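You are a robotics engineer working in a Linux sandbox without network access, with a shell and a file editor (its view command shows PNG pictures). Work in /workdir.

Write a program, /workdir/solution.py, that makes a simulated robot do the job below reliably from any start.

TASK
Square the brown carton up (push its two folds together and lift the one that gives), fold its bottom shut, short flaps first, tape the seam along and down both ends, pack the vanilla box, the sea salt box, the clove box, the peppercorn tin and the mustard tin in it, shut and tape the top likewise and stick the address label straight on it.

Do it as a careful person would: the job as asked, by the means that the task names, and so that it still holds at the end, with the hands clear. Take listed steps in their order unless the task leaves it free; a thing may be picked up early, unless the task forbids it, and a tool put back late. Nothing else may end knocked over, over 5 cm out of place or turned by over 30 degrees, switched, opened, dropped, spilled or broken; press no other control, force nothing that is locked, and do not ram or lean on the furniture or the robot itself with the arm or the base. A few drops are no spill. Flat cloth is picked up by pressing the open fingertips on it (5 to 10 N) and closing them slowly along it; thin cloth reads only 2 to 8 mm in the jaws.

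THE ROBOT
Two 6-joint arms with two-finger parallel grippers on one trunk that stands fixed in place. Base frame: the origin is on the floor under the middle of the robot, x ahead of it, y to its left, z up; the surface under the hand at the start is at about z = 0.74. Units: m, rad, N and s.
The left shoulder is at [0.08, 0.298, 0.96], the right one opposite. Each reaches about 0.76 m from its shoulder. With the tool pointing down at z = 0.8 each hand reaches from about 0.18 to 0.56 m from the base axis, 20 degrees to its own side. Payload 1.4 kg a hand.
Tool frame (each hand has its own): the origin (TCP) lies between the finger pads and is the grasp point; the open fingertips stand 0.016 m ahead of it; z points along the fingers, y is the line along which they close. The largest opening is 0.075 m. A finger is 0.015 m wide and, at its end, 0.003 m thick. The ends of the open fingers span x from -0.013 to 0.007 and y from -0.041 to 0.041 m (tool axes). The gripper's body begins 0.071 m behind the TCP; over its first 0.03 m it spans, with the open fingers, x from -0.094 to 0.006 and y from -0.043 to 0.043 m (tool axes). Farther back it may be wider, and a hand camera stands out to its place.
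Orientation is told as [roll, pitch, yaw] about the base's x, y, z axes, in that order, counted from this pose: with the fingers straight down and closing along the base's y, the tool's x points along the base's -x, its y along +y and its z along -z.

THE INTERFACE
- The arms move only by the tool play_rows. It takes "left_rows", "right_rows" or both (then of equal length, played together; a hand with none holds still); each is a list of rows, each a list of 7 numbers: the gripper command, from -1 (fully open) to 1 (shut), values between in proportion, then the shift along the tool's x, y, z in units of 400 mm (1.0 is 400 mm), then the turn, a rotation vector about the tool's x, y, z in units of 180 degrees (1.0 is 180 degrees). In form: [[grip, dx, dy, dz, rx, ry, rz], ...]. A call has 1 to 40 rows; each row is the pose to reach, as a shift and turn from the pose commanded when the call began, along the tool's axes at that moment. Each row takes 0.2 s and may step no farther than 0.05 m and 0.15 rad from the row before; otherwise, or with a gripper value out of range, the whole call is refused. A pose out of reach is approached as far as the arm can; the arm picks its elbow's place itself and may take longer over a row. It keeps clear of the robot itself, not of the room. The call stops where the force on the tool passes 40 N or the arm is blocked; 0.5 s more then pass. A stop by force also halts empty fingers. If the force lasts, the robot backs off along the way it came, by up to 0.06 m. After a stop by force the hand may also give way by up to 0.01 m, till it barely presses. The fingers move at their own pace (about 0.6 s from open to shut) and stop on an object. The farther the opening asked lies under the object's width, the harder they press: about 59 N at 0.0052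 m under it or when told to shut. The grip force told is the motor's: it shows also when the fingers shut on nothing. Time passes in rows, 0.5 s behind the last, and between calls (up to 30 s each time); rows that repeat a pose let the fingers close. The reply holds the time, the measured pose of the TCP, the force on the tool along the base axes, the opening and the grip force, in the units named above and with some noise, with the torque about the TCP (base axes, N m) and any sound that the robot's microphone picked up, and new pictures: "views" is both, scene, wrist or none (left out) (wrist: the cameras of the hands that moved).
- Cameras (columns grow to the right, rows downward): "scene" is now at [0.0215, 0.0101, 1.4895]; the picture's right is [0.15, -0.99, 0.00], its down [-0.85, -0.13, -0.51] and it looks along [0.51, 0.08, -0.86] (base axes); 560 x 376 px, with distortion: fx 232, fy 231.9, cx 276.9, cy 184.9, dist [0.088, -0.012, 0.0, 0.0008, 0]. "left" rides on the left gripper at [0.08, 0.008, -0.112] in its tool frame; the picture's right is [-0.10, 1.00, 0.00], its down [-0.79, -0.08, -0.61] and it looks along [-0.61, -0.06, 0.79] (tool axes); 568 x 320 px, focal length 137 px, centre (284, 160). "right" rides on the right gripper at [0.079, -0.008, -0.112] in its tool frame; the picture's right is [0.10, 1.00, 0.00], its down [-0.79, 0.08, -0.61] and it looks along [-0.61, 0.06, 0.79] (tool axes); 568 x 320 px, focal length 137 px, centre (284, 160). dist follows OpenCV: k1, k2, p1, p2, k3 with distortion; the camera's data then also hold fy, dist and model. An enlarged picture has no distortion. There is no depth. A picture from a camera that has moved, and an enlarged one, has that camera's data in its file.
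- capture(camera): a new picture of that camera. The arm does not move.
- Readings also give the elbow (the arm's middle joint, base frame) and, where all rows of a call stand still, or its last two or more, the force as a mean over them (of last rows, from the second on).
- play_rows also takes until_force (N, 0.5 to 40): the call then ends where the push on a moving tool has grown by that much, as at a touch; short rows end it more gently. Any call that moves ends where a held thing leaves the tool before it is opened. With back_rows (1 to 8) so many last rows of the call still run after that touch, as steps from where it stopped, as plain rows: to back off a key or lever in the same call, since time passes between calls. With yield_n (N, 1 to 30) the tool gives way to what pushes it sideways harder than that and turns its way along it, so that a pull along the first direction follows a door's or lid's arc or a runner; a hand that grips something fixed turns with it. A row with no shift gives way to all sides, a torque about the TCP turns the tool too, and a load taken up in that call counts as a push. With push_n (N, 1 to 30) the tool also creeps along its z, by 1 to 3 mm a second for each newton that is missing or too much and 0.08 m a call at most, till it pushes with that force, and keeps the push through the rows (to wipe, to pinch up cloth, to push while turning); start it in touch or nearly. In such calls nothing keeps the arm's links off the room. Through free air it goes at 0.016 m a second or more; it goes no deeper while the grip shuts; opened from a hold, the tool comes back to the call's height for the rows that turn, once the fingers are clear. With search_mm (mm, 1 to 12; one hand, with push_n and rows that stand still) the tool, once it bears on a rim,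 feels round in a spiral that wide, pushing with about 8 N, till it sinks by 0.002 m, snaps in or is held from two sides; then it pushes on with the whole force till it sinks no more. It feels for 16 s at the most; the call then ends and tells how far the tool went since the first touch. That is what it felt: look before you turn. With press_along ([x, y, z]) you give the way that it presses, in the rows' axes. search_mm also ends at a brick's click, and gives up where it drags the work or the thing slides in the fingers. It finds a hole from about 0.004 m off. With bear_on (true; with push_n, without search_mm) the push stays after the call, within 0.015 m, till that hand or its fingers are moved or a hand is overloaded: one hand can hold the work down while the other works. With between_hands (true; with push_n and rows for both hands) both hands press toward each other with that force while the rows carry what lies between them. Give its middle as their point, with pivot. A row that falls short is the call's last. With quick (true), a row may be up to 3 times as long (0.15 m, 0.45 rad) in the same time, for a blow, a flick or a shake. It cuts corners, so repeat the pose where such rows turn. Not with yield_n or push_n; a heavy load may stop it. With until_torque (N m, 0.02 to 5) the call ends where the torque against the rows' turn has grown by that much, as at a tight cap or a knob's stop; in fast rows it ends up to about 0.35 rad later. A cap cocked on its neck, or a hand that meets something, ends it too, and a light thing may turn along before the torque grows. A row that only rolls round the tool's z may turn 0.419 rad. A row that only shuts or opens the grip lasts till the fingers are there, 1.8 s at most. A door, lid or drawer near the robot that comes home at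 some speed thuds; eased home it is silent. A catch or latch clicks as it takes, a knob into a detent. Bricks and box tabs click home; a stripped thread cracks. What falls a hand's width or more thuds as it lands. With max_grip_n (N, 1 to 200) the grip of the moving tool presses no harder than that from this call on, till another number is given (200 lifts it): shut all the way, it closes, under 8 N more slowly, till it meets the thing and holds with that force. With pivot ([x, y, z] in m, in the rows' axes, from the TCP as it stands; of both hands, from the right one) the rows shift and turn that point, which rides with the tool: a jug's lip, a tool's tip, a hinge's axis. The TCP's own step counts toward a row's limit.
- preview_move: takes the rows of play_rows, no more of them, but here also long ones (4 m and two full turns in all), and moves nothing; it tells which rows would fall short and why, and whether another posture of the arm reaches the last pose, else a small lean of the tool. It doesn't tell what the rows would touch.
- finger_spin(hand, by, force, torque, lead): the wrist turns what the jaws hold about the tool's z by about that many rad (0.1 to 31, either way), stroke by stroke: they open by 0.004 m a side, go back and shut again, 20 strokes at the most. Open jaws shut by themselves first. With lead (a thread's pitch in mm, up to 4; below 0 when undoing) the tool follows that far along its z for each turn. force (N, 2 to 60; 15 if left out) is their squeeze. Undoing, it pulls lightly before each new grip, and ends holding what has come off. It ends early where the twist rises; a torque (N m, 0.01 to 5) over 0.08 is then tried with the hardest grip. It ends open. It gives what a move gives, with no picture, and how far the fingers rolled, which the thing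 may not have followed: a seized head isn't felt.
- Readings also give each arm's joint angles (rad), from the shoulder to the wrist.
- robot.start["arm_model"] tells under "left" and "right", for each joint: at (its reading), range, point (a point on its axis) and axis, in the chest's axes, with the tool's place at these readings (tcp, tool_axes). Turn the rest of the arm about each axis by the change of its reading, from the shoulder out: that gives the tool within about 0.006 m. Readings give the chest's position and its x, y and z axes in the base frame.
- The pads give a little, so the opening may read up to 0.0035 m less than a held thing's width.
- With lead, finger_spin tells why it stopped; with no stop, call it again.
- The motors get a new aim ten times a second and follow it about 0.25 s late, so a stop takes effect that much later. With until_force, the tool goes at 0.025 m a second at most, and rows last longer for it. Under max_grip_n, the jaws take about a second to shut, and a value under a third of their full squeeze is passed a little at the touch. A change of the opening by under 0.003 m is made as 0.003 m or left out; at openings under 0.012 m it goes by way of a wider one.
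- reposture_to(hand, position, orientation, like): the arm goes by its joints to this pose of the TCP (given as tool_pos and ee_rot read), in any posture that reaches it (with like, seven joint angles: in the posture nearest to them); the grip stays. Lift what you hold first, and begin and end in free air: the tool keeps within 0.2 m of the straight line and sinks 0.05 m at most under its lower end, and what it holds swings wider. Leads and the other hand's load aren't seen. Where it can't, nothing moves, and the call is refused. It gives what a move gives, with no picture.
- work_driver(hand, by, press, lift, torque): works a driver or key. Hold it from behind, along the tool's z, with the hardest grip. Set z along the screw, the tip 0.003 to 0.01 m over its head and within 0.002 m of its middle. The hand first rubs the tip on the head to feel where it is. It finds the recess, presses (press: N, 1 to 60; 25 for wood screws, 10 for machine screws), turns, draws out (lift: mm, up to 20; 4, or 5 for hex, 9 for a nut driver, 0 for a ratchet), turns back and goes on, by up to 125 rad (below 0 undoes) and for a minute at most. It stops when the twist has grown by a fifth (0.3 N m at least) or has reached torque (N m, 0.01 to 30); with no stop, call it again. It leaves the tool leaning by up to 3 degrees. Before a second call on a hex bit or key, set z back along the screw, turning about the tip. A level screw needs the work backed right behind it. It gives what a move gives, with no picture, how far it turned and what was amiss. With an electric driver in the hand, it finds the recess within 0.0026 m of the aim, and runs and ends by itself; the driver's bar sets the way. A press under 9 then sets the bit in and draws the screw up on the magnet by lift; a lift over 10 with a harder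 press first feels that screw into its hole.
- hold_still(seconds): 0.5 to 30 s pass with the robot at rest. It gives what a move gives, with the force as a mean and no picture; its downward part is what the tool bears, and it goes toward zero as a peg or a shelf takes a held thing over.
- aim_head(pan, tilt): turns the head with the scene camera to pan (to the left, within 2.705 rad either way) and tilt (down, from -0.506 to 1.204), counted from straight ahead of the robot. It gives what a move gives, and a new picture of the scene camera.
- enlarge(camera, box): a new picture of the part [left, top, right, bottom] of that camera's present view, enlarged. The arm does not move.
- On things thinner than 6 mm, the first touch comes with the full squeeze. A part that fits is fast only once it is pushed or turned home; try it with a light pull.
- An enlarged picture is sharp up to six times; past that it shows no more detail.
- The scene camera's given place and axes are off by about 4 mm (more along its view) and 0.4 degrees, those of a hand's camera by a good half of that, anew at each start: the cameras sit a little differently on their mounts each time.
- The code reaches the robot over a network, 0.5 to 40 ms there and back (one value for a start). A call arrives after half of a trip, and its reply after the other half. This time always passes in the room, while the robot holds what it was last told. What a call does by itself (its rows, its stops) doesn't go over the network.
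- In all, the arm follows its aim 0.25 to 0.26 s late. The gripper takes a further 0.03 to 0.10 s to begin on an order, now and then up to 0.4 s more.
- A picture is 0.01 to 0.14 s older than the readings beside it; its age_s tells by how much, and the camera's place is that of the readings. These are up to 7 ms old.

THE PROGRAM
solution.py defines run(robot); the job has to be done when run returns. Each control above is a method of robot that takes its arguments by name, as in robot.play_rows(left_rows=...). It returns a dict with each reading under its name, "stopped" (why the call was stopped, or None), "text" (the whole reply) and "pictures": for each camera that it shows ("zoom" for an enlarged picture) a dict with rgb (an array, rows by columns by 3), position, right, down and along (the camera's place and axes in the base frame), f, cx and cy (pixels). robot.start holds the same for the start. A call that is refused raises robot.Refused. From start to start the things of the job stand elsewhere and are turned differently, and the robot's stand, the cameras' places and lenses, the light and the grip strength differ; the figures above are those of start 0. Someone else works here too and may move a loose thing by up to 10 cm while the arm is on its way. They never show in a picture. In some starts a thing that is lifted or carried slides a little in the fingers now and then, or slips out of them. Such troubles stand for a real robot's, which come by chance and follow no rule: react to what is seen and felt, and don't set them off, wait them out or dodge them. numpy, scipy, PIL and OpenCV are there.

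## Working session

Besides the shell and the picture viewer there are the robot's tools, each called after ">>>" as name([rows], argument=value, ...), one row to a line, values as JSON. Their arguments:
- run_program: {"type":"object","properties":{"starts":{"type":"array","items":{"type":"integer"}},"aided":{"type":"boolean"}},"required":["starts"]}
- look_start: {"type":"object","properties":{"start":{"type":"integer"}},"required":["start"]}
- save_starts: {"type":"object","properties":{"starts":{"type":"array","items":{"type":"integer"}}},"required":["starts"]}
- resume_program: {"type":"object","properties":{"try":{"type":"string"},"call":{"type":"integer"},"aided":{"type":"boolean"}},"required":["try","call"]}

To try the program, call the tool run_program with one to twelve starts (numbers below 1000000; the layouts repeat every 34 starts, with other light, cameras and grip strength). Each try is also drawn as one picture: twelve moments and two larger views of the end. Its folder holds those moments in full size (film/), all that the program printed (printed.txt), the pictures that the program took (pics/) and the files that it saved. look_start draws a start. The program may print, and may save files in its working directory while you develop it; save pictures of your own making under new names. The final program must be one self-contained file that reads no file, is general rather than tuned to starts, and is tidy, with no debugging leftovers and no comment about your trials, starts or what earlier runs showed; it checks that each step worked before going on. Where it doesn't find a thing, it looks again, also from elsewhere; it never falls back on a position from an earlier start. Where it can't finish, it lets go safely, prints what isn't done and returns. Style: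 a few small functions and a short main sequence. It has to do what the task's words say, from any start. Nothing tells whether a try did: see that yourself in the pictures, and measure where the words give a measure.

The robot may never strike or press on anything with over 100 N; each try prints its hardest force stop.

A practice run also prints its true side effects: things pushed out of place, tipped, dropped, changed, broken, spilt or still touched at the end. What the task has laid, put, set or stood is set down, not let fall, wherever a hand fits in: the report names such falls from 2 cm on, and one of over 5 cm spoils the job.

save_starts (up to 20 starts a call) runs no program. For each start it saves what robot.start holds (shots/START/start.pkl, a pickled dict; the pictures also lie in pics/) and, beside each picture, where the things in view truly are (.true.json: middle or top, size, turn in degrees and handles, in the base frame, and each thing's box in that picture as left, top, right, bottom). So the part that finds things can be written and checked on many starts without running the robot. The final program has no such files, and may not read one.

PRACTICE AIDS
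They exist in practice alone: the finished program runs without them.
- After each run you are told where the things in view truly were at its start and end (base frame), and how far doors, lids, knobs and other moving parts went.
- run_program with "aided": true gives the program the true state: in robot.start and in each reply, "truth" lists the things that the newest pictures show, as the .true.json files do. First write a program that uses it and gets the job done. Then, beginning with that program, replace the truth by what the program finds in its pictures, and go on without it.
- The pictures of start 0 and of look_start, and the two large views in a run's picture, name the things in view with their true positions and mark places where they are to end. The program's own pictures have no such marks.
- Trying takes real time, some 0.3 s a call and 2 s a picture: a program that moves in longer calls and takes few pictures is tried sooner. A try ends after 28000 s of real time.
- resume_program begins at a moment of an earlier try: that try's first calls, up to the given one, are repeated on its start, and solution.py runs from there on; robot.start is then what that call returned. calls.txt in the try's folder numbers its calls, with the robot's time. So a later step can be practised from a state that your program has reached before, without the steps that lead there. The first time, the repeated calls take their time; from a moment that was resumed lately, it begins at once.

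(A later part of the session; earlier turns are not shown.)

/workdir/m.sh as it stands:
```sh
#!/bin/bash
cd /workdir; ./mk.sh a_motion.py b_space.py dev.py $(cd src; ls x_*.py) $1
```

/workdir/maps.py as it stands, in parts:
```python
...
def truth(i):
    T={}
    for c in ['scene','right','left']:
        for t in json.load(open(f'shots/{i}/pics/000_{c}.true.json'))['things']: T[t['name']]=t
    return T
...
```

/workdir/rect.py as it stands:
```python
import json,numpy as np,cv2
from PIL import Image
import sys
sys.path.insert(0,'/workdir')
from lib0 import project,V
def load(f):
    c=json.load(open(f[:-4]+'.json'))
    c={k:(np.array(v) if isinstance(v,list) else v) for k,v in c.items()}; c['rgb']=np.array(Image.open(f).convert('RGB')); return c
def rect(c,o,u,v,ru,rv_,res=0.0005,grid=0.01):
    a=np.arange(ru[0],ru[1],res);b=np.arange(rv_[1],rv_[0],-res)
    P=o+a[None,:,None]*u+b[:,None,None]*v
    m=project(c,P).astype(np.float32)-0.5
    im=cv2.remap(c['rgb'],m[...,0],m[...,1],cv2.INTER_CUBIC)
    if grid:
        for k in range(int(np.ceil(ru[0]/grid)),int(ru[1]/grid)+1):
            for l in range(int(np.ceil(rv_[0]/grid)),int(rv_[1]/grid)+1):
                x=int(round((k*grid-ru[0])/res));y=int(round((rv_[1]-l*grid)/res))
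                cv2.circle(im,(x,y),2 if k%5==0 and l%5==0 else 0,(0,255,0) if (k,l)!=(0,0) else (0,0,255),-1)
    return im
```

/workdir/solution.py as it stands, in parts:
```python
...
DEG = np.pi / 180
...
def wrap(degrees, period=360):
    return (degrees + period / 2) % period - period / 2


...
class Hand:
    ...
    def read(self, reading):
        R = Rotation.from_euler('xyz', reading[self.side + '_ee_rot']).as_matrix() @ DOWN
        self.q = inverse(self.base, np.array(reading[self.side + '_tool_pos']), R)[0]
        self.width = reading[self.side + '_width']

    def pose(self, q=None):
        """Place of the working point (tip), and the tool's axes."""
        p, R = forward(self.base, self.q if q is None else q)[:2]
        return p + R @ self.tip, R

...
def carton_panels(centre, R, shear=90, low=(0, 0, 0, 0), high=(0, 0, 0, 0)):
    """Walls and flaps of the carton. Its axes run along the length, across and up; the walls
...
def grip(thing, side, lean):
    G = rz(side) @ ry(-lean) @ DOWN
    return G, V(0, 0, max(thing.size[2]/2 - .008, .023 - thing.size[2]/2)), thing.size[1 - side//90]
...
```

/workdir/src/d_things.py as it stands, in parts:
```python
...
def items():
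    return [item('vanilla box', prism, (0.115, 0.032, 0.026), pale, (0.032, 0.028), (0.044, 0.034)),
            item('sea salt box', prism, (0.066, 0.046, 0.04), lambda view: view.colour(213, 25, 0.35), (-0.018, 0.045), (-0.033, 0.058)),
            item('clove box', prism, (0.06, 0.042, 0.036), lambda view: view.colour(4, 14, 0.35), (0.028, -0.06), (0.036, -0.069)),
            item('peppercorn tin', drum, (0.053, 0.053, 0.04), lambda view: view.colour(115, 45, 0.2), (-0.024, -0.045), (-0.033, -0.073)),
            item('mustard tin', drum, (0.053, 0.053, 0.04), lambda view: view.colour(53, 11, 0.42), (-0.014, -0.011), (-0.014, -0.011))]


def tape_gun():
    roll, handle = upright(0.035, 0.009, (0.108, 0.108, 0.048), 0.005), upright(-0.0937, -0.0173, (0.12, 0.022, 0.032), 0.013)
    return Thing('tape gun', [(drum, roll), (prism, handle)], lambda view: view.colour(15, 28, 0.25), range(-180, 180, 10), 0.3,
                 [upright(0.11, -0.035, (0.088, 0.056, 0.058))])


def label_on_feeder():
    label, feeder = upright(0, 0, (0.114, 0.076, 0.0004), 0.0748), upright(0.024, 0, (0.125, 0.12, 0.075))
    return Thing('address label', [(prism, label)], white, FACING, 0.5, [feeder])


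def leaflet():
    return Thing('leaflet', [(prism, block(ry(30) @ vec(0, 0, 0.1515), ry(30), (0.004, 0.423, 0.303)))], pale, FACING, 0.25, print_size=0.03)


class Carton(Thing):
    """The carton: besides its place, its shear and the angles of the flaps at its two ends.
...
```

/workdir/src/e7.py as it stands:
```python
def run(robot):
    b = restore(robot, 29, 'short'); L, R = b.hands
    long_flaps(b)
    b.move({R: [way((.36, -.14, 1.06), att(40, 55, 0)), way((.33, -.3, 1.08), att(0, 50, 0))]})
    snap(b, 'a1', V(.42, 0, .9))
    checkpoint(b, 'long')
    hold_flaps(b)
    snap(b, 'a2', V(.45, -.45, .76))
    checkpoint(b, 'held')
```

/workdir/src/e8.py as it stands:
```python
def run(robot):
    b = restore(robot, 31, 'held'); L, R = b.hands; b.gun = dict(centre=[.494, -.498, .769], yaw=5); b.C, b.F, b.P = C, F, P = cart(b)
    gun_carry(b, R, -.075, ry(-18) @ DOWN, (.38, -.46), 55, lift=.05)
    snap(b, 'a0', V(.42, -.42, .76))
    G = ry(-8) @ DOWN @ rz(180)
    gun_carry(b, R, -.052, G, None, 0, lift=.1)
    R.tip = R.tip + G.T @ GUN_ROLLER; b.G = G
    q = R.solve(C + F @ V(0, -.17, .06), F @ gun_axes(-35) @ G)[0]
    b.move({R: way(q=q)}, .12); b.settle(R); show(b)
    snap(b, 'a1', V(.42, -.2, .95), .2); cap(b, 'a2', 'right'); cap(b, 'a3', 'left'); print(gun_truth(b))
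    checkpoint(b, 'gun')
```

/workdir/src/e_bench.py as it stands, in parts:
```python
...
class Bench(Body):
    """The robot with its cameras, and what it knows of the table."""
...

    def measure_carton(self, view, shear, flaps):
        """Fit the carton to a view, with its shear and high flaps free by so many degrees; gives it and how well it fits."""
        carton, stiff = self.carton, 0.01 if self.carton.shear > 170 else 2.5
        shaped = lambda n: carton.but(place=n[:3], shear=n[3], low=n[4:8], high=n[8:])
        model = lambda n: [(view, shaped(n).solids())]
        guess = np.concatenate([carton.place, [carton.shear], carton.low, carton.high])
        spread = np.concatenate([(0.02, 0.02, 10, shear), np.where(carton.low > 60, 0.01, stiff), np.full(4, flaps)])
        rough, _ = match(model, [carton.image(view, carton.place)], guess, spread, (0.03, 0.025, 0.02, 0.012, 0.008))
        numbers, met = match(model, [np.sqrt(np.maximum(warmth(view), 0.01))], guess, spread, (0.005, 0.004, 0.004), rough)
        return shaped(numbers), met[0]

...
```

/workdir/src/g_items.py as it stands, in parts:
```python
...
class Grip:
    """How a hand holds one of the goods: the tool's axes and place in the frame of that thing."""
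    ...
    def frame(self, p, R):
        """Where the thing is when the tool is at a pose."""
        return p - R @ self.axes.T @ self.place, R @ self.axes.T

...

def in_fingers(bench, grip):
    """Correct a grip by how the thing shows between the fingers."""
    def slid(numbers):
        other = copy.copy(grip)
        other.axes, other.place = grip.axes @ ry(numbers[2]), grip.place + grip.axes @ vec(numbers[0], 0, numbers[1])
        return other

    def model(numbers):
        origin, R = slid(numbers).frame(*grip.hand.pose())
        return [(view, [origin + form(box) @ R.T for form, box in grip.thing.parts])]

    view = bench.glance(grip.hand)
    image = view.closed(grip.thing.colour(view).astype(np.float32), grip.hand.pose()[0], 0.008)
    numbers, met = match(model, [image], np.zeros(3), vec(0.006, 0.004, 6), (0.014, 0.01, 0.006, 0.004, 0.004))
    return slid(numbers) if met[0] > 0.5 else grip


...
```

```bash
cd /workdir; cat src/j_tape.py src/k_label.py src/l_main.py; cat mk.sh; cat src/dev.py
```

```text
# ---------------------------------------------------------------- the tape

GUN_MASS, GUN_CENTRE, ROLLER = 0.5, vec(0.02, -0.005, 0.029), vec(0.1415, -0.0505, 0.029)
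GUN_SPHERES = np.array([[*vec(0.035, 0.009, 0.029) + rz(a) @ (0.03 * X), 0.028] for a in range(0, 360, 60)] + [[0.1, -0.035, 0.029, 0.028]]
                       + [[0.1415, -0.0505, z, 0.013] for z in (0.013, 0.045)] + [[u, -0.0173, 0.029, 0.016] for u in (-0.14, -0.11, -0.03)])
TAPING = vec(-0.052, -0.0173, 0.025), attitude(0, 8, 180)


def carrying(lean):
    return vec(-0.07, -0.0173, 0.025), attitude(0, lean)


def hold_gun(hand, hold, point=np.zeros(3), lifted=False):
    """Let a point of the gun be the hand's tip; hold is the tool's place and axes in the gun's frame."""
    place, axes = hold
    hand.tip, hand.centre, hand.mass = (point - place) @ axes, (GUN_CENTRE - place) @ axes, GUN_MASS * lifted
    hand.load = np.column_stack([(GUN_SPHERES[:, :3] - place) @ axes, GUN_SPHERES[:, 3]])[:len(GUN_SPHERES) * lifted]


def rate_gun(bench, hold, places, lift):
    hold_gun(bench.right, hold)
    origins = (places * vec(1, 1, 0) + TABLE * Z)[:, None] + np.outer((0, lift), Z)
    return rate(bench.right, origins, (rz(places[:, 2]) @ hold[1])[:, None], 0.06, bench.boxes(bench.gun, bench.carton, *bench.items))


def choose_gun_rest(bench):
    """Choose where the gun is laid between the grip that fetches it and the one that tapes with it."""
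    places = grid(np.arange(0.3, 0.53, 0.02), np.arange(-0.58, -0.27, 0.02), range(40, 101, 10))
    centres = (places * vec(1, 1, 0) + TABLE * Z)[:, None] + GUN_SPHERES[:, :3] @ np.swapaxes(rz(places[:, 2]), 1, 2)
    room = np.min([distance(centres, box) - GUN_SPHERES[:, 3] for box in bench.label.boxes() + [site_zone(bench)]], (0, 2))
    score = rate_gun(bench, TAPING, places, 0.12) + np.minimum(rate_gun(bench, carrying(26), places, 0.07), 2)
    score += 150 * np.minimum(room - 0.025, 0) + 150 * np.minimum(bench.inside(centres[:, :7]).min(1) - 0.025, 0)
    bench.gun_rest = places[(score - 3 * np.linalg.norm((places - bench.gun_home)[:, :2], axis=1)).argmax()]


def roller(carton, y, z, tilt, along=0.0, up=0.0):
    """A waypoint for the gun's roller, from the middle of the seam, with the gun tilted back and pushing along the seam and up."""
    F = carton.frame()[1]
    return way(carton.at(0, y, 0.054 + z), F @ rx(-tilt) @ ry(90) @ rx(180) @ TAPING[1], push=F @ vec(0, along, up))


def choose_slant(bench):
    """Choose where the carton stands for the long flaps and the tape, so that the gun gets down both of its ends."""
    places = bench.site * vec(1, 1, 0) + grid(np.arange(-0.01, 0.08, 0.015), np.arange(-0.045, 0.03, 0.015), range(59, 75, 3))
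    stations = (-0.135, -0.05, 3), (-0.115, 0.02, 3), (-0.02, 0.012, 0), (0.102, 0.012, 25), (0.13, 0, 55), (0.1205, -0.05, 55), (0.15, -0.04, 30)
    hold_gun(bench.right, TAPING, ROLLER, True)
    score = np.zeros(len(places))
    for low in (0.0, 90.0):
        paths = [[roller(bench.carton.but(place=place, standing=True, low=np.full(4, low)), *station) for station in stations] for place in places]
        score += rate(bench.right, *(np.array([[point[k] for point in path] for path in paths]) for k in 'pR'), 0.022, bench.boxes(bench.gun, bench.carton, *bench.items))
    hold_gun(bench.right, TAPING)
    score += 100 * np.minimum(bench.inside(places) - 0.125, 0) - (((places - vec(0.465, 0, 65)) / vec(0.07, 0.07, 12)) ** 2).sum(1)
    bench.slant = places[score.argmax()]


def take_gun(bench, hold, lift):
    """Grip the gun by its handle and lift it."""
    hand, gun = bench.right, bench.gun
    hold_gun(hand, hold)
    bench.approach({hand: way(gun.at(0, 0, 0.07), gun.frame()[1] @ hold[1], opening=0.06)})
    if not bench.sight(hand, gun):
        raise Failed('the tape gun is not where it was')
    bench.move({hand: [way(gun.at(0, 0, 0.04), gun.frame()[1] @ hold[1]), way(gun.at(0, 0, 0))]}, 0.08)
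    if hand.lag() < 0.014:
        bench.move({hand: way(opening=SHUT, rows=5)})
    if abs(hand.width - 0.021) > 0.005:
        bench.move({hand: [way(opening=0.06, rows=3), way(gun.at(0, 0, 0.07))]}, 0.1)
        raise Failed('the hand did not get the tape gun')
    hold_gun(hand, hold, lifted=True)
    bench.held[hand] = hold
    bench.move({hand: way(gun.at(0, 0, lift))}, 0.08)


def lay_gun(bench, place, lift):
    """Lay the gun down at a place."""
    hand, gun, hold = bench.right, bench.gun, bench.held[bench.right]
    origin, R = gun.frame(place)
    hold_gun(hand, hold, lifted=True)
    bench.travel(hand, way(origin + lift * Z, R @ hold[1]), bench.boxes(gun), 0.12)
    bench.settle(hand)
    bench.move({hand: way(origin + 0.006 * Z)}, 0.08)
    hold_gun(hand, hold)
    gun.place = place
    del bench.held[hand]
    bench.move({hand: [way(origin, rows=3), way(opening=0.06, rows=4), way(origin + 0.08 * Z)]}, 0.1)


def carry_gun(bench, gun, place):
    """Move the gun to another place on the table, and see that it lies there."""
    for _ in range(3):
        if (np.abs(wrap(gun.place - place)) < vec(0.015, 0.015, 8)).all():
            return
        hold = max(map(carrying, range(10, 51, 8)), key=lambda hold: rate_gun(bench, hold, np.array([gun.place, place]), 0.07).min() + hold[1][0, 2] * -1)
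        take_gun(bench, hold, 0.07)
        lay_gun(bench, place, 0.07)
        if not bench.sight(bench.right, gun):
            raise Failed('the tape gun does not lie where it was put')


def hold_flaps(bench, x, y, lean, opening, force):
    """Press on the long flaps with the left hand."""
    hand, carton = bench.left, bench.carton
    hand.tip = vec(0, 0, 0.016)
    above, down = suited(hand, [way(carton.at(x, y, z), attitude(-91, lean)) for z in (0.12 if x == 0 else 0.08, 0.056)], opening, fixtures(bench), (-10, 0, 10), (-5, 0, 5, 10))
    bench.approach({hand: dict(above, opening=opening)})
    bench.move({hand: [dict(down, push=-0.6 * force * Z * (x == 0)), way(push=-force * Z)]}, 0.05)
    if hand.pose()[0][2] > down['p'][2] + 0.012:
        raise Failed('the long flaps do not stay down')


def lift_off(bench, hand):
    bench.move({hand: [way(hand.pose()[0], push=np.zeros(3)), way(hand.pose()[0] + 0.04 * Z)]}, 0.06)


def start_strip(bench, gun):
    """Press the tape's end to the far end wall, and roll it up that wall and along half of the seam."""
    hand, at = bench.right, lambda *station: roller(bench.carton, *station)
    if hand not in bench.held:
        carry_gun(bench, gun, bench.gun_rest)
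        take_gun(bench, TAPING, 0.12)
    hold_gun(hand, TAPING, ROLLER, True)
    bench.travel(hand, at(-0.14, 0.03, 3), bench.boxes(gun), 0.12)
    bench.settle(hand)
    bench.move({hand: [at(-0.135, -0.05, 3), at(-0.1205, -0.05, 3), at(-0.1205, -0.05, 3, 8.5), way(rows=3)]}, 0.04)
    bench.heard = ''
    bench.move({hand: [at(-0.1205, -0.006, 3, 8.5), at(-0.1205, 0, 3, 2), at(-0.115, 0.02, 3), at(-0.095, 0.02, 0),
                       at(-0.095, 0.012, 0, 0, -7), at(-0.02, 0.012, 0, 0, -7)]}, 0.04)
    if 'rip' not in bench.sounds():
        bench.move({hand: at(-0.02, 0.05, 0)}, 0.05)
        raise Failed('the tape did not stick')


def finish_strip(bench):
    """Roll the tape along the rest of the seam and down the near end wall, and cut it by tilting the gun."""
    (left, right), at = bench.hands, lambda *station: roller(bench.carton, *station)
    bench.move({right: [at(0.05, 0.012, 5, 0, -7), at(0.102, 0.012, 25, 0, -7), at(0.105, 0.012, 25), at(0.128, 0.012, 45), at(0.132, -0.012, 55)]}, 0.04)
    bench.move({right: [at(0.1205, -0.012, 55), at(0.1205, -0.012, 55, -8)], left: [way(), way(push=bench.carton.frame()[1] @ vec(0, 6, -14))]}, 0.03)
    bench.heard = ''
    bench.move({right: at(0.1205, -0.05, 55, -8)}, 0.04)
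    for tilt in (45, 38, 30, 22, 14):
        if 'snap' not in bench.sounds():
            bench.move({right: at(0.1205, -0.05, tilt, -8)}, 0.03)
    bench.move({right: [way(push=np.zeros(3)), at(0.15, -0.04, 30)], left: way(push=-10 * Z)}, 0.04)
    bench.move({right: [at(0.15, 0.05, 20), at(-0.1, 0.08, 10)]}, 0.1)
    if 'snap' not in bench.sounds():
        raise Failed('the tape was not cut')


def tape_seam(bench):
    """Tape the seam between the long flaps, and down both ends."""
    left, right = bench.hands
    insist(bench, carry_gun, bench.gun, bench.gun_rest)
    carton = steer(bench, bench.slant)
    hold_flaps(bench, 0, 0.06, 45, 0.05, 12)
    carton.high[:] = 90
    insist(bench, start_strip, bench.gun, keep=True)
    bench.move({left: [way(push=np.zeros(3)), way(carton.at(0, 0.08, 0.084))]}, 0.05)
    hold_flaps(bench, 0.053, 0.03, 68, 0.02, 14)
    finish_strip(bench)
    lay_gun(bench, bench.gun_rest, 0.12)
    lift_off(bench, left)
    bench.park()
    if bench.see_carton(flaps=15).high[[FAR, NEAR]].min() < 75:
        raise Failed('the tape does not hold the flaps down')
    carton.high[:] = 90


# ---------------------------------------------------------------- the label

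PINCH, SHEET = vec(-0.003, 0, 0.016), block(vec(-0.003, 0, 0.061), np.eye(3), (0.076, 0.0004, 0.114))


def take_label(bench, label):
    """Pinch the end of the label that stands out of the feeder, and peel it off."""
    hand = bench.right
    hand.tip = PINCH
    path = lambda: [way(label.at(x, 0, 0.0748 + z), label.frame()[1] @ attitude(0, 45, -90))
                    for x, z in ((-0.085, 0.005), (-0.046, 0), (-0.076, 0.01), (-0.106, 0.11))]
    axes = label.frame()[1].T @ suited(hand, path(), 0.04, bench.boxes(), (-8, 0, 8), (0,))[0]['R']
    bench.approach({hand: way(path()[0]['p'], label.frame()[1] @ axes, opening=0.04)})
    if not bench.sight(hand, label):
        raise Failed('the label is not where it was')
    _, at, off, up = (way(point['p'], label.frame()[1] @ axes) for point in path())
    bench.move({hand: at}, 0.05)
    bench.settle(hand)
    bench.move({hand: [way(opening=0.02, rows=3), way(opening=SHUT, rows=5)]})
    bench.move({hand: [off, up]}, 0.05)


def stick_label(bench, label):
    """Lay the label on the near top flap, along the seam, and wipe it on."""
    (left, right), carton = bench.hands, bench.carton
    take_label(bench, label)
    F, top = carton.frame()[1], lambda y, z: carton.at(-0.027, y, 0.0535 + z)
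    right.load = np.array([[-0.003 + x, 0, z, 0.02] for x in (-0.025, 0.025) for z in (0.046, 0.096)])
    arc = [way(top(0.094 * np.cos(a * DEG) - 0.057, 0.005 + 0.094 * np.sin(a * DEG)), F @ attitude(-90, 65, -90)) for a in (60, 40, 30, 20, 10, 0)]
    bench.approach({right: arc[0]})
    bench.move({right: arc[1:]}, 0.04)
    right.load = np.zeros((0, 4))
    left.tip = vec(0, 0, 0.016)
    above, down, end = suited(left, [way(top(y, z), attitude(-103, 56)) for y, z in ((-0.04, 0.04), (-0.04, 0.003), (0.05, 0.003))], 0.02, fixtures(bench), leans=(0, 5, 10))
    bench.approach({left: dict(above, opening=0.02)})
    bench.move({left: [down, way(push=-9 * Z, rows=3)]}, 0.05)
    free = arc[-1]['p'] + 0.01 * arc[-1]['R'][:, 1] * np.sign(arc[-1]['R'][2, 1])
    bench.move({right: [way(free, opening=0.02, rows=4), way(free + 0.05 * F @ Y), way(free + F @ vec(-0.06, 0.07, 0.07))]}, 0.05)
    bench.park(right)
    bench.move({left: end}, 0.04)
    lift_off(bench, left)
    bench.park()


# ---------------------------------------------------------------- the job

def let_go(bench, keep=False):
    """Stop pushing and set down what is held; if keep, the left hand and the gun stay as they are."""
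    for hand, held in list(bench.held.items()):
        if hand.width < 0.008:
            hand.load, hand.mass = np.zeros((0, 4)), 0.0
            del bench.held[hand]
        elif isinstance(held, Grip):
            boxes = bench.boxes(held.thing)
            points = held.setting(*free_spots(bench, hand, held.thing, [site_zone(bench)]), boxes, hand.base)[1]
            bench.approach({hand: points[0]}, boxes)
            lay(bench, held, points, held.width + 0.02, points[:1])
        elif not keep:
            lay_gun(bench, bench.gun_rest if held is TAPING else bench.gun.place, 0.08)
    hands = [hand for hand in bench.hands[keep:] if hand not in bench.held]
    if hands:
        bench.move({hand: way(hand.pose()[0], push=np.zeros(3)) for hand in hands})
        bench.park(*hands)


def insist(bench, step, *details, keep=False):
    """Do a step; where it goes wrong, let go, look for the thing that it is about, and try again."""
    for tries_left in (3, 2, 1, 0):
        try:
            return step(bench, *details)
        except Failed as trouble:
            if not tries_left:
                raise
            print('Trying again:', trouble)
            let_go(bench, keep)
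            if details and isinstance(details[0], Thing) and bench.right not in bench.held:
                bench.seek(details[:1], 1 if details[0] in bench.items else -1)


def prepare(bench):
    insist(bench, survey)
    insist(bench, calibrate, np.random.default_rng(0))
    choose_site(bench)
    choose_slant(bench)
    choose_gun_rest(bench)
    make_room(bench, squaring_zone(bench))


def square_carton(bench):
    insist(bench, square_up, itertools.cycle((14, 18, 22)))
    insist(bench, roll_over, None)


def shut_bottom(bench):
    insist(bench, fold_short_flaps, 150, 60)
    insist(bench, fold_long_flaps, itertools.chain([fold_together], itertools.repeat(fold_in_turn)))


def pack_goods(bench):
    insist(bench, steer, bench.site)
    insist(bench, roll_over, None)
    insist(bench, roll_over, None)
    insist(bench, spread_short_flaps)
    for thing in bench.items:
        insist(bench, pack, thing)


def shut_top(bench):
    insist(bench, fold_short_flaps, 132, 30)
    insist(bench, fold_long_flaps, itertools.repeat(fold_in_turn))


def put_gun_back(bench):
    insist(bench, carry_gun, bench.gun, bench.gun_home)


def label_carton(bench):
    steer(bench, bench.slant)
    insist(bench, stick_label, bench.label)


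STEPS = [('looking over the table', prepare), ('squaring the carton', square_carton), ('shutting its bottom', shut_bottom),
         ('taping its bottom', tape_seam), ('packing it', pack_goods), ('shutting its top', shut_top), ('taping its top', tape_seam),
         ('putting the tape gun back', put_gun_back), ('sticking the label on', label_carton)]


def run(robot):
    bench, steps = Bench(robot), list(STEPS)
    try:
        while steps:
            steps[0][1](bench)
            steps.pop(0)
    except (Failed, robot.Refused) as trouble:
        print('Stopped: %s. Not done: %s.' % (trouble, ', '.join(name for name, _ in steps)))
    try:
        let_go(bench)
    except (Failed, robot.Refused) as trouble:
        print('The hands are not clear: %s.' % trouble)
#!/bin/bash
cd /workdir/src; cat "$@" > ../solution.py; python -c "import ast;ast.parse(open('/workdir/solution.py').read())"

# ---------------------------------------------------------------- dev only
import pickle, os, sys, json, time
from PIL import Image
np.set_printoptions(precision=4, suppress=True, linewidth=200)
V = vec
class Spy:
    """counts calls, keeps truth"""
    def __init__(s, robot):
        s._r = robot; s.start = robot.start; s.Refused = robot.Refused; s.n = 0; s.truth = {}; s.last = robot.start; s.eat(robot.start); s.log=[]
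    def eat(s, r):
        if r.get('truth') is not None: s.truth = {t['name']: t for t in r['truth']}
        if 'clock' in r: s.last = r
    def __getattr__(s, name):
        f = getattr(s._r, name)
        def g(**kw):
            r = f(**kw); s.n += 1; s.eat(r)
            open('replies.txt','a').write('#%d %s %s\n'%(s.n,name,r.get('text','')[:1500].replace('\n',' | ')))
            if r.get('stopped'): print('STOP', s.n, name, r['stopped'])
            if 'out of reach' in r.get('text', ''): print('REACH', s.n, [l for l in r['text'].split('\n') if 'out of reach' in l])
            snd = [l for l in r.get('text', '').split('\n') if 'sound' in l.lower() or 'heard' in l.lower()]
            if snd: print('SOUND', s.n, snd)
            return r
        return g
def project(c, P):
    P = np.asarray(P, float) - c['position']; z = P @ c['along']; x = P @ c['right'] / z; y = P @ c['down'] / z
    if c.get('dist') is not None:
        k1, k2, p1, p2, k3 = c['dist']; r = x*x + y*y; g = 1 + r*(k1 + r*(k2 + r*k3))
        x, y = x*g + 2*p1*x*y + p2*(r + 2*x*x), y*g + p1*(r + 2*y*y) + 2*p2*x*y
    return np.stack([c['cx'] + c['f']*x, c['cy'] + c.get('fy', c['f'])*y], -1)
def boxat(c, P, r):
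    u = project(c, P); k = c['f']*r/((np.asarray(P) - c['position']) @ c['along']); H, W = c['rgb'].shape[:2]
    return [int(v) for v in (max(0, u[0] - k*W/H), max(0, u[1] - k), min(W, u[0] + k*W/H), min(H, u[1] + k))]
def savepic(name, p):
    Image.fromarray(p['rgb']).save(name + '.png'); pickle.dump({k: v for k, v in p.items() if k != 'rgb'}, open(name + '.cam', 'wb'))
def tr(b):
    out = []
    for n, t in b.robot.truth.items():
        if n == 'brown carton': out.append('C%s y%s t%s' % (str(t['centre']).replace(' ', ''), t['yaw'], t['tilt']))
        elif n.startswith('brown carton') and 'now' in t and (abs(t['now']) > .5 or 'wall' in n): out.append(''.join(w[0] for w in n.split()[2:]) + ':%g' % t['now'])
    return ' '.join(sorted(out))
def snap(b, name, P=V(.42, 0, .84), r=.2):
    p = b.robot.enlarge(camera='scene', box=boxat(b.scene, P, r))['pictures']['zoom']; savepic(name, p); print(name, tr(b)); return p
def cap(b, name, cam):
    p = b.robot.capture(camera=cam)['pictures'][cam]; savepic(name, p); return p
def show(b, tag='', hs='LR'):
    for n in hs:
        h = b.left if n == 'L' else b.right; p, R = h.pose(); pt, Rt = h.pose(h.goal)
        print(tag, n, p.round(3), 'e', ((p - pt)*1e3).round(0), (rotvec(R @ Rt.T)/DEG).round(0), 'F', h.force().round(0), 'w%.4f' % h.width)
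def checkpoint(b, name):
    spy = b.robot; b.robot = None
    b.truth_then = spy.truth; pickle.dump((spy.n, _freeze(b)), open('ck_%s.pkl' % name, 'wb')); b.robot = spy
    print('CHECKPOINT', name, 'call', spy.n, 't=%.0f' % spy.last['clock'])
def _freeze(o, memo=None):
    memo = {} if memo is None else memo
    if type(o).__name__ in globals() and hasattr(o, '__dict__') and not isinstance(o, type):
        if id(o) in memo: return ('__ref', id(o))
        memo[id(o)] = 1; return ('__obj', type(o).__name__, id(o), {k: _freeze(v, memo) for k, v in o.__dict__.items()})
    if isinstance(o, dict): return {k: _freeze(v, memo) for k, v in o.items()}
    if type(o) in (list, tuple): return type(o)(_freeze(v, memo) for v in o)
    return o
def _thaw(o, memo):
    if isinstance(o, tuple) and o and isinstance(o[0], str) and o[0] == '__ref': return memo[o[1]]
    if isinstance(o, tuple) and o and isinstance(o[0], str) and o[0] == '__obj':
        x = memo[o[2]] = object.__new__(globals()[o[1]]); x.__dict__.update({k: _thaw(v, memo) for k, v in o[3].items()}); return x
    if isinstance(o, dict): return {k: _thaw(v, memo) for k, v in o.items()}
    if type(o) in (list, tuple): return type(o)(_thaw(v, memo) for v in o)
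    return o
def restore(robot, run, name):
    import glob
    n, o = pickle.load(open(glob.glob('/workdir/runs/%03d_*/ck_%s.pkl' % (run, name))[0], 'rb')); b = _thaw(o, {})
    b.robot = Spy(robot); b.robot.n = n
    if hasattr(b, 'truth_then'): b.robot.truth = b.truth_then
    for h in b.hands: h.__dict__.setdefault("load", np.zeros((0, 4)))
    return b
def begin(robot, cls=None):
    b = (cls or Body)(Spy(robot)); b.scene = robot.start['pictures']['scene']; return b
def table_box(): return block(V(.9, 0, .69), np.eye(3), (1.6, 2, .1))
def search(h, pts, opening, obst, yaws=range(-180, 180, 15), leans=range(0, 91, 10), rolls=range(-180, 180, 15), spare=.02, top=5, cap=.02):
    """pts: tip places; obst: list of box lists (one per point) or one list"""
    Rs, g = attitudes(yaws, leans, rolls); pts = np.array(pts, float)
    q, m = h.solve(pts[:, None], Rs[None]); m = m.min(0); ok = m > .05
    Rs, g, q, m = Rs[ok], g[ok], q[:, ok], m[ok]
    if not isinstance(obst[0], list): obst = [obst]*len(pts)
    c = np.min([clearance(h, q[i], opening, obst[i], spare) for i in range(len(pts))], 0)
    s = np.minimum(c, cap)*50 + np.minimum(m, .5); o = np.argsort(-s)[:top]
    for i in o: print('  att', g[i], 'clear %.3f margin %.2f' % (c[i], m[i]), q[0, i].round(1))
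    return Rs[o[0]]
def att(y, l, r): return attitudes([y], [l], [r])[0][0]
def overlay(p, name, b=None, boxes=()):
    im = p['rgb'].copy()
    for h in (b.hands if b else ()):
        for u in project(p, arm_spheres(h, h.q, h.width)[0]): cv2.circle(im, tuple(int(v) for v in u), 1, (255, 0, 0), -1)
    for x in boxes:
        S = np.array([[i, j, k] for i in (-1, 1) for j in (-1, 1) for k in (-1, 1)]); u = project(p, x[:3] + (S*x[3:6]) @ x[6:].reshape(3, 3).T).round().astype(int)
        for i in range(8):
            for j in range(i):
                if np.abs(S[i] - S[j]).sum() == 2: cv2.line(im, tuple(map(int, u[i])), tuple(map(int, u[j])), (0, 255, 255), 1)
    Image.fromarray(im).save(name + '.png')
def follow(h, pts, opening, obst, yaws=range(-180, 180, 15), leans=range(0, 91, 10), rolls=range(-180, 180, 15), spare=.02, cap=.02, smooth=.5, pr=True):
    Rs, g = attitudes(yaws, leans, rolls); pts = np.array(pts, float)
    if not isinstance(obst[0], list): obst = [obst]*len(pts)
    layers = []
    for p, ob in zip(pts, obst):
        q, m = h.solve(p, Rs); ok = np.flatnonzero(m > .08); c = clearance(h, q[ok], opening, ob, spare)
        s = -np.minimum(c, cap)*100 - 2*np.minimum(m[ok], .4) + 10*(c < .005); o = np.argsort(s)[:600]
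        layers.append((ok[o], q[ok[o]], s[o], c[o], m[ok[o]]))
    tot = layers[0][2]; back = []
    for a, c in zip(layers, layers[1:]):
        d = tot[:, None] + smooth*10*((a[1][:, None] - c[1][None])**2).sum(-1); back.append(d.argmin(0)); tot = d.min(0) + c[2]
    idx = [int(tot.argmin())]
    for k in back[::-1]: idx.insert(0, int(k[idx[0]]))
    for i, l in zip(idx, layers):
        if pr: print('  att', g[l[0][i]], 'clear %.3f margin %.2f' % (l[3][i], l[4][i]), l[1][i].round(1))
    return [Rs[l[0][i]] for i, l in zip(idx, layers)]
SIDES = ('front', 'left', 'back', 'right')
def true_carton(truth):
    g = lambda n: truth.get('brown carton ' + n)
    lw = next((f(g(n)['now']) for n, f in (('left wall', float), ('right wall', float), ('back wall', lambda a: 180 - a)) if g(n)), 90.)
    low, high = ([g('%s %s flap' % (s, e))['now'] if g('%s %s flap' % (s, e)) else np.nan for s in SIDES] for e in ('bottom', 'top'))
    P = carton_panels(np.zeros(3), np.eye(3), 180 - lw, np.nan_to_num(low), np.nan_to_num(high)); A, B = [], []
    for i, s in enumerate(SIDES):
        for k, t in enumerate((g(s + ' wall') if i else truth.get('brown carton'), g(s + ' bottom flap'), g(s + ' top flap'))):
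            if t: A.append(P[3*i + k][:3]); B.append(t['centre'])
    if len(A) < 3: return None
    A, B = np.array(A), np.array(B); R = Rotation.align_vectors(B - B.mean(0), A - A.mean(0))[0].as_matrix()
    return B.mean(0) - R @ A.mean(0), R, lw, np.array(low), np.array(high)
def tr(b):
    c = true_carton(b.robot.truth)
    if c is None: return 'carton unseen'
    f = lambda a: ','.join('?' if np.isnan(x) else '%.0f' % x for x in a); k = np.abs(c[1][2]).argmax()
    return 'C%s yaw%.1f up%s%s tilt%.0f lw%.1f bot %s top %s' % (c[0].round(3), np.degrees(np.arctan2(-c[1][0, 0], c[1][1, 0])), '+-'[int(c[1][2, k] < 0)], 'xyz'[k], np.degrees(np.arccos(min(1, abs(c[1][2, k])))), c[2], f(c[3]), f(c[4]))
```

```bash
cd /workdir; cat maps.py | head -30; cat vis.py; cat lay.py; ls runs | tail -5; ls runs/050*/ | head; ls runs/050*/* | head -30
```

```text
from rect import *
import pickle
def truth(i):
    T={}
    for c in ['scene','right','left']:
        for t in json.load(open(f'shots/{i}/pics/000_{c}.true.json'))['things']: T[t['name']]=t
    return T
if __name__=='__main__':
  ims=[]
  for i in range(34):
    c=pickle.load(open(f'shots/{i}/start.pkl','rb'))['pictures']['scene']; T=truth(i)
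    res=.004
    im=rect(c,V(0,0,.74),V(0,-1,0),V(1,0,0),(-.6,.6),(.1,.9),res=res,grid=0); im=(255*(im/255)**.7).astype('u1')
    px=lambda p:np.stack([(-p[...,1]+.6)/res,(.9-p[...,0])/res],-1).round().astype(np.int32)
    def box(c,s,y,col):
        a=y*np.pi/180;u=V(np.cos(a),np.sin(a));v=V(-u[1],u[0])
        cv2.polylines(im,[px(np.array([V(*c[:2])+u*s[0]/2*i+v*s[1]/2*j for i,j in((1,1),(1,-1),(-1,-1),(-1,1))]))],True,col)
    for n,t in T.items():
        if ('box' in n or 'tin' in n or 'gun' in n): box(t['centre'],t['size'],t['yaw'],(0,255,255))
    t=T['address label'];a=t['yaw']*np.pi/180; box(V(*t['centre'][:2])+.026*V(-np.sin(a),np.cos(a)),(.12,.118),t['yaw'],(255,0,255))
    t=T['brown carton inside'];a=t['yaw']*np.pi/180; box(V(*t['top'][:2])+.045*V(-np.sin(a),np.cos(a))+.075*V(np.cos(a),np.sin(a)),(.36,.252),t['yaw'],(255,255,0))
    cv2.circle(im,tuple(px(V(.42,0))),2,(255,0,0),-1); cv2.putText(im,str(i),(3,16),0,.6,(255,255,0),2)
    ims.append(im)
  ims+=[0*im]*2
  Image.fromarray(np.vstack([np.hstack(ims[6*k:6*k+6]) for k in range(6)])).save('pics/a.png')
import pickle,glob,os,sys,time
os.environ['OMP_NUM_THREADS']='1'
for f in sorted(glob.glob('/workdir/src/[a-l]_*.py')): exec(compile(open(f).read(),f,'exec'))
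from PIL import Image
np.set_printoptions(precision=4, suppress=True, linewidth=200); V=vec
def data():
    for d in sorted(glob.glob('/workdir/runs/050*')):
        st,log=pickle.load(open(d+'/data.pkl','rb')); yield int(d[-2:]),st,log,{t['name']:t for l in log[:-1] for t in l[1]['truth']}
def pic(l): return list(l[1]['pictures'].values())[0]
def draw(view,solids,k=1,im=None,col=(0,255,255)):
    if im is None: im=cv2.resize((np.clip(view.rgb,0,1)**.8*255).astype('u1'),None,fx=k,fy=k,interpolation=cv2.INTER_CUBIC)
    for a,b in (view.project(edges(solids))*k if len(solids) else []):
        if np.isfinite([a,b]).all(): cv2.line(im,tuple((a*16-8).astype(int).tolist()),tuple((b*16-8).astype(int).tolist()),col,1,cv2.LINE_8,4)
    return im
def sheet(ims,cols,name='/workdir/pics/a.png'):
    h,w=max(i.shape[0] for i in ims),max(i.shape[1] for i in ims); ims=[np.pad(i,((0,h-i.shape[0]),(0,w-i.shape[1]),(0,0))) for i in ims]; ims+=[0*ims[0]]*(-len(ims)%cols)
    Image.fromarray(np.vstack([np.hstack(ims[i:i+cols]) for i in range(0,len(ims),cols)])).save(name)
from vis import *
from maps import truth
import sys
L={}
for i in range(int(sys.argv[1]),34,2):
    st=pickle.load(open('shots/%d/start.pkl'%i,'rb')); T=truth(i); p=st['pictures']['scene']; v=View(p,colour_cast(View(p))).without(DECK)
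    for s in ('left','right'):
        h=Hand(s,st); c,r=arm_spheres(h,h.q,OPEN); v=v.behind(c,r+.006)
    low,high=table_corners(v); d=dict(low=low,high=high)
    t=T['brown carton inside']; d['carton']=V(*(V(*t['top'])+rz(t['yaw']+90)@V(.045,0,0))[:2],t['yaw']+90)
    for th in items()+[label_on_feeder()]:
        t=T.get(th.name); d[th.name]=t and V(*t['centre'][:2],t['yaw']+90*('label' in th.name))
    t=T.get('red tape gun'); d['tape gun']=V(*t['centre'][:2],t['yaw']) if t else tape_gun().find(v,V(.3,-.65),V(.8,-.3))[0]
    d['leaflet'],q=leaflet().find(v,V(.5,-.5),V(.95,.5)); L[i]=d
    print(i,np.r_[low,high[1]].round(2),'lf',d['leaflet'].round(2),round(q,2),'lab',d['address label'].round(2),'gun',d['tape gun'].round(2),bool(t),'C',d['carton'].round(2),[k for k in d if d[k] is None])
pickle.dump(L,open('/tmp/lay%s.pkl'%sys.argv[1],'wb'))
050_start52
050_start53
050_start60
050_start61
050_start66
runs/050_start35/:
calls.txt
data.pkl
film
film.png
pics
printed.txt
replies.txt
solution.py

runs/050_start35/calls.txt
runs/050_start35/data.pkl
runs/050_start35/film.png
runs/050_start35/printed.txt
runs/050_start35/replies.txt
runs/050_start35/solution.py
runs/050_start36/calls.txt
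runs/050_start36/data.pkl
runs/050_start36/film.png
runs/050_start36/printed.txt
runs/050_start36/replies.txt
runs/050_start36/solution.py
runs/050_start37/calls.txt
runs/050_start37/data.pkl
runs/050_start37/film.png
runs/050_start37/printed.txt
runs/050_start37/replies.txt
runs/050_start37/solution.py
runs/050_start39/calls.txt
runs/050_start39/data.pkl
runs/050_start39/film.png
runs/050_start39/printed.txt
runs/050_start39/replies.txt
runs/050_start39/solution.py
runs/050_start41/calls.txt
runs/050_start41/data.pkl
runs/050_start41/film.png
runs/050_start41/printed.txt
runs/050_start41/replies.txt
runs/050_start41/solution.py
```

```bash
cd /workdir; ls runs/050_start35/pics | head -12; head -12 runs/050_start35/calls.txt; head -c 1500 runs/050_start35/replies.txt; df -h /workdir /tmp | cat; du -sh runs; nproc; free -g | head -2
```

```text
000_left.json
000_left.png
000_right.json
000_right.png
000_scene.json
000_scene.png
005_scene.json
005_scene.png
006_zoom.json
006_zoom.png
007_zoom.json
007_zoom.png
1 3.0 s play_rows
2 4.1 s play_rows
3 6.6 s play_rows
4 7.8 s aim_head
5 7.8 s enlarge
6 7.8 s enlarge
7 7.9 s enlarge
8 12.5 s play_rows
9 12.5 s capture
10 16.1 s play_rows
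11 16.2 s capture
12 19.5 s play_rows
#1 play_rows clock: 3.0 | left_tool_pos: [0.2826, 0.3165, 0.9554] | left_ee_rot: [0.008, -0.005, -0.01] | left_wrist_force: [-0.7, 0.1, 0.7] | left_torque: [0.02, 0.02, 0.0] | left_width: 0.075 | left_finger_force: 0.0 | left_joint angles: [-0.056, -0.017, 0.0, 1.941, 1.215, 1.578, -0.066] | left_elbow: [0.0749, 0.301, 1.2242] | right_tool_pos: [0.3145, -0.3853, 1.0839] | right_ee_rot: [0.163, -0.606, -0.48] | right_wrist_force: [1.3, 0.6, 2.1] | right_torque: [0.03, 0.11, -0.04] | right_width: 0.075 | right_finger_force: 0.1 | right_joint angles: [-0.408, -0.339, 0.0, 1.761, 1.105, 1.449, 0.059] | right_elbow: [-0.0019, -0.2729, 1.2088] | right joints allow a turn about the tool's z of: [2.094, -2.269] | chest position: [-0.0001, -0.0001, 0.9599] | chest axes: [[1.0, 0.0, 0.0], [0.0, 1.0, 0.0], [0.0, 0.0, 1.0]] | head pan, tilt: [0.311, 1.054]
#2 play_rows clock: 4.1 | left_tool_pos: [0.2826, 0.3165, 0.9554] | left_ee_rot: [0.008, -0.005, -0.01] | left_wrist_force: [0.9, 0.6, 0.1] | left_torque: [0.0, 0.04, 0.0] | left_width: 0.075 | left_finger_force: 0.0 | left_joint angles: [-0.056, -0.017, 0.0, 1.941, 1.215, 1.578, -0.066] | left_elbow: [0.0749, 0.301, 1.2242] | right_tool_pos: [0.2478, -0.4491, 1.1021] | right_ee_rot: [-0.004, -0.787, -0.527] | right_wrist_force: [0.6, 0.1, 1.9] | right_torque: [0.05, 0.05, -0.03] | right_width: 0.075 | right_finger_force: 0.0 | right_joint angles: [-0.749, -0.559, 0.0, 1.876, 1.049, 1.419, -0.157] | right_elbow: [-0.028, -0.218, 1.184]Filesystem      Size  Used Avail Use% Mounted on
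/dev/vda        252G  2.3G   79G   3% /
/dev/vda        252G  2.3G   79G   3% /
646M	runs
2
               total        used        free      shared  buff/cache   available
Mem:               3           0           3           0           0           3
```

```bash
cd /workdir; mkdir -p old/dev_old; mv src/dev.py src/e5.py src/e6.py src/e7.py src/e8.py src/e9.py src/e1?.py src/x_*.py dry.py m.sh old/dev_old/; rm -rf dry
cat > src/z_dev.py <<'EOF'


# ---------------------------------------------------------------- dev only
import pickle, os, sys, json, time, glob, traceback
np.set_printoptions(precision=3, suppress=True, linewidth=250)
V = vec
SIDES = ('front', 'left', 'back', 'right')
class Spy:
    def __init__(s, robot):
        s._r = robot; s.start = robot.start; s.Refused = robot.Refused; s.n = 0; s.truth = {}; s.fresh = set(); s.t = 0; s.eat(robot.start)
    def eat(s, r):
        if r.get('truth') is not None:
            s.truth.update({t['name']: t for t in r['truth']}); s.fresh = {t['name'] for t in r['truth']}
        if 'clock' in r: s.t = r['clock']; s.last = r
    def __getattr__(s, name):
        f = getattr(s._r, name)
        def g(**kw):
            r = f(**kw); s.n += 1; s.eat(r); text = r.get('text', '')
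            open('replies.txt', 'a').write('#%d %s %s\n' % (s.n, name, text[:1800].replace('\n', ' | ')))
            if r.get('stopped'): log('STOP', r['stopped'][:150], loud=True)
            for l in text.split('\n'):
                if 'out of reach' in l: log('REACH', l[:120], loud=True)
                if l.startswith('heard'): log(l[:100], loud=('rip' not in l and 'snap' not in l))
            return r
        return g
DEV = dict(b=None, depth=0, cpu=time.process_time())
def log(*a, loud=False):
    s = DEV['b'].robot; line = '#%d %.0fs ' % (s.n, s.t) + ' '.join(str(x) for x in a)
    open('log.txt', 'a').write(' ' * DEV['depth'] + line + '\n')
    if loud: _print(line)
_print = print
def print(*a): log(*a, loud=True)
def true_carton(spy):
    g = lambda n: spy.truth.get(n) if n in spy.fresh else None
    c = lambda n: g('brown carton ' + n)
    lw = next((f(c(n)['now']) for n, f in (('left wall', float), ('right wall', float), ('back wall', lambda a: 180 - a)) if c(n)), 90.)
    low, high = ([c('%s %s flap' % (s, e))['now'] if c('%s %s flap' % (s, e)) else np.nan for s in SIDES] for e in ('bottom', 'top'))
    P = carton_panels(np.zeros(3), np.eye(3), 180 - lw, np.nan_to_num(low), np.nan_to_num(high)); A, B = [], []
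    for i, s in enumerate(SIDES):
        for k, t in enumerate((c(s + ' wall') if i else g('brown carton'), c(s + ' bottom flap'), c(s + ' top flap'))):
            if t: A.append(P[3*i + k][:3]); B.append(t['centre'])
    if len(A) < 3: return None
    A, B = np.array(A), np.array(B); R = Rotation.align_vectors(B - B.mean(0), A - A.mean(0))[0].as_matrix()
    return B.mean(0) - R @ A.mean(0), R, lw, np.array(low), np.array(high)
def tr(b):
    c = true_carton(b.robot)
    if c is None: return ''
    f = lambda a: ','.join('?' if np.isnan(x) else '%.0f' % x for x in a); k = np.abs(c[1][2]).argmax()
    return 'TRUE%s y%.1f up%s%s tilt%.0f sh%.1f bot %s top %s' % (c[0], wrap(np.degrees(np.arctan2(-c[1][0, 0], c[1][1, 0])) - 30, 180) + 30, '+-'[int(c[1][2, k] < 0)], 'xyz'[k], np.degrees(np.arccos(min(1, abs(c[1][2, k])))), 180 - c[2], f(c[3]), f(c[4]))
def true_place(b, thing):
    T = b.robot.truth
    if thing is b.carton:
        c = true_carton(b.robot)
        return None if c is None else V(*c[0][:2], np.degrees(np.arctan2(-c[1][0, 0], c[1][1, 0])))
    t = T.get({'tape gun': 'red tape gun', 'leaflet': 'none'}.get(thing.name, thing.name))
    return t and V(*t['centre'][:2], t.get('yaw', 0) + 90 * (thing is b.label))
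def err(b, thing):
    t = true_place(b, thing)
    if t is None or thing.place is None: return '%s %s' % (thing.name[:4], thing.place)
    d = thing.place - t
    return '%s(%.0f,%.0f,%.0f)' % (thing.name[:4], 1e3 * d[0], 1e3 * d[1], 0 if getattr(thing, 'round', 0) else wrap(d[2], 180))
def pack_view(v):
    d = dict(vars(v)); d['rgb'] = cv2.imencode('.png', np.clip(d['rgb'] * 200 + .5, 0, 255).astype('u1'))[1]; d['free'] = cv2.imencode('.png', d['free'].astype('u1'))[1]; return d
def unpack_view(d):
    v = object.__new__(View); vars(v).update(d); v.rgb = cv2.imdecode(d['rgb'], -1).astype('f4') / 200; v.free = cv2.imdecode(d['free'], -1).astype('f4'); return v
def freeze(b):
    things = (b.leaflet, b.gun, b.label, *b.items)
    held = {h.side: ('grip', g.thing.name, g.side, g.axes, g.place) if isinstance(g, Grip) else ('taping',) if g is TAPING else ('gun', g) for h, g in b.held.items()}
    own = {k: v for k, v in vars(b).items() if k not in ('robot', 'left', 'right', 'hands', 'carton', 'items', 'gun', 'label', 'leaflet', 'eyes', 'scene', 'packed', 'held')}
    return pickle.dumps(dict(hands=[vars(h) for h in b.hands], carton={k: v for k, v in vars(b.carton).items() if not callable(v)}, places=[t.place for t in things],
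        packed=[t.name for t in b.packed], own=own, held=held, truth=b.robot.truth, fresh=b.robot.fresh, n=b.robot.n))
def thaw(robot, folder, call, cls=None):
    s = pickle.loads([x for x in records(folder, 'states') if x[0] == call][-1][2]) if not isinstance(call, bytes) else pickle.loads(call)
    fixed = next(records(folder, 'fixed')); b = object.__new__(cls or Bench); vars(b).update(s['own'])
    b.robot = robot; robot.n, robot.truth, robot.fresh = s['n'], s['truth'], s['fresh']
    b.left, b.right = b.hands = object.__new__(Hand), object.__new__(Hand)
    for h, d in zip(b.hands, s['hands']): vars(h).update(d)
    b.carton, b.items, b.gun, b.label, b.leaflet = Carton(), items(), tape_gun(), label_on_feeder(), leaflet(); vars(b.carton).update(s['carton'])
    for t, p in zip((b.leaflet, b.gun, b.label, *b.items), s['places']): t.place = p
    by = {t.name: t for t in b.items}; b.packed = [by[n] for n in s['packed']]; b.held = {}
    for side, g in s['held'].items():
        h = getattr(b, side)
        if g[0] == 'grip': x = b.held[h] = Grip(h, by[g[1]], g[2], 0); x.axes, x.place = g[3:]
        else: b.held[h] = TAPING if g[0] == 'taping' else g[1]
    b.eyes = {k: unpack_view(v) for k, v in fixed['eyes'].items()}; b.scene = unpack_view(fixed['scene']); return b
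def keep(name, x): pickle.dump(x, open(name + '.pkl', 'ab'))
def records(folder, name):
    f = open(folder + '/' + name + '.pkl', 'rb')
    while f.peek(1): yield pickle.load(f)
def keep_fixed(b): keep('fixed', dict(eyes={k: pack_view(v) for k, v in b.eyes.items()}, scene=pack_view(b.scene)))
def brief(x): return x.name if isinstance(x, Thing) else x.side if isinstance(x, Hand) else x.thing.name + '/' + x.hand.side if isinstance(x, Grip) else str(x) if isinstance(x, (int, float, bool)) or isinstance(x, np.ndarray) and x.size == 3 else '.'
def hands_text(b): return ' '.join('%s%s e%s w%.0f' % (h.side[0].upper(), h.pose()[0], ((h.pose()[0] - h.pose(h.goal)[0]) * 1e3).round().astype(int), h.width * 1e3) for h in b.hands)
def trace(name):
    f = globals()[name]
    def g(b, *a, **k):
        keep('states', (b.robot.n, name, freeze(b))); log(name, *[brief(x) for x in a]); DEV['depth'] += 1
        try: return f(b, *a, **k)
        except Failed as e: log('FAILED', name, e); raise
        finally: log('end', name, tr(b)); DEV['depth'] -= 1
    g.__name__ = name; globals()[name] = g
TRACED = '''survey calibrate make_room shift pick lay pack slide lay_out square_up roll_over spin steer fold_short_flaps spread_short_flaps fold_together fold_in_turn
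fold_long_flaps take_gun lay_gun carry_gun hold_flaps start_strip finish_strip tape_seam take_label stick_label let_go prepare square_carton shut_bottom pack_goods shut_top put_gun_back label_carton'''.split()
for _n in TRACED:
    if _n in globals(): trace(_n)
STEPS[:] = [(n, globals()[f.__name__]) for n, f in STEPS]
def spy_on(cls, name, after):
    f = getattr(cls, name)
    def g(b, *a, **k):
        r = f(b, *a, **k); after(b, r, *a, **k); return r
    setattr(cls, name, g)
def _measured(b, r, view, *a):
    c, met = r[:2]; log('carton', c.place, 'sh%.1f' % c.shear, 'high', c.high.round(), 'met%.2f' % met, err(b, b.carton) if 0 else '', tr(b))
    keep('cartons', (b.robot.n, pack_view(view), {k: v for k, v in vars(b.carton).items() if not callable(v)}, a, true_carton(b.robot)))
def _view(kind): return lambda b, r, *a, **k: keep('views', (b.robot.n, kind, pack_view(r), freeze(b)))
def _fit(t, r, view, image, guess): DEV['fit'] = r
def _played(b, r, frames):
    open('moves.txt', 'a').write('#%d %.0fs %d rows %s %s %s\n' % (b.robot.n, b.robot.t, len(frames), hands_text(b), ' '.join('F%s' % np.round(b.robot.last[h.side + '_wrist_force']).astype(int) for h in b.hands), tr(b)))
if 'DRY' not in globals():
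    spy_on(Bench, 'measure_carton', _measured); spy_on(Bench, 'zoom', _view('zoom')); spy_on(Bench, 'glance', _view('glance')); spy_on(Thing, 'fit', _fit); spy_on(Bench, 'play', _played)
    spy_on(Bench, 'sight', lambda b, r, h, t: log('sight', r, err(b, t), 'met%.2f' % DEV['fit'][1]))
    spy_on(Bench, 'seek', lambda b, r, things, side: log('seek', *[err(b, t) for t in things]))
    _calibrate = calibrate
    def calibrate(b, *a):
        keep_fixed(b); _calibrate(b, *a); log('calibrated', *[err(b, t) for t in b.things(b.leaflet)], *[(h.offset / DEG).round(1) for h in b.hands], loud=LOUD > 1)
    _in_fingers = in_fingers
    def in_fingers(b, grip):
        g = _in_fingers(b, grip); t = b.robot.truth.get(grip.thing.name)
        mid = lambda g: (lambda p, R: p + R[:, 2] * g.thing.size[2] / 2)(*g.frame(*g.hand.pose()))
        log('in_fingers', g is not grip, 'moved', (mid(g) - mid(grip)) * 1e3, 'true', t and (t['centre'] - mid(grip)) * 1e3); return g
LOUD, RESUME, UNTIL = 1, None, None
_run = run
def run(robot):
    spy = Spy(robot)
    try:
        if RESUME:
            folder, call, then = RESUME(robot); b = DEV['b'] = thaw(spy, glob.glob('/workdir/runs/' + folder + '*')[0], call); keep_fixed(b); then(b); return
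        init = Bench.__init__
        def hook(b, r): DEV['b'] = b; b.robot = r; init(b, r)
        Bench.__init__ = hook
        if UNTIL: STEPS[:] = UNTIL(STEPS)
        _run(spy)
    except Exception:
        _print(traceback.format_exc()[-900:])
    finally:
        keep('states', (spy.n, 'end', freeze(DEV['b']))); log('END cpu %.0f' % (time.process_time() - DEV['cpu']), tr(DEV['b']), loud=True)
EOF
cat > mk.sh <<'EOF'
#!/bin/bash
# ./mk.sh            final file
# ./mk.sh dev 'code' with dev wrapper and extra code
cd /workdir/src; cat [a-l]_*.py > ../solution.py
if [ "$1" = dev ]; then cat z_dev.py >> ../solution.py; echo "$2" >> ../solution.py; fi
python -c "import ast;ast.parse(open('/workdir/solution.py').read())"
EOF
./mk.sh dev 'LOUD=2
def _p(b): insist(b, survey); insist(b, calibrate, np.random.default_rng(0))
UNTIL=lambda S: [("p", _p)]'; python -c "
import solution"; pip list 2>/dev/null | grep -i -E "flake|lint"
```

```text
(no output)
```

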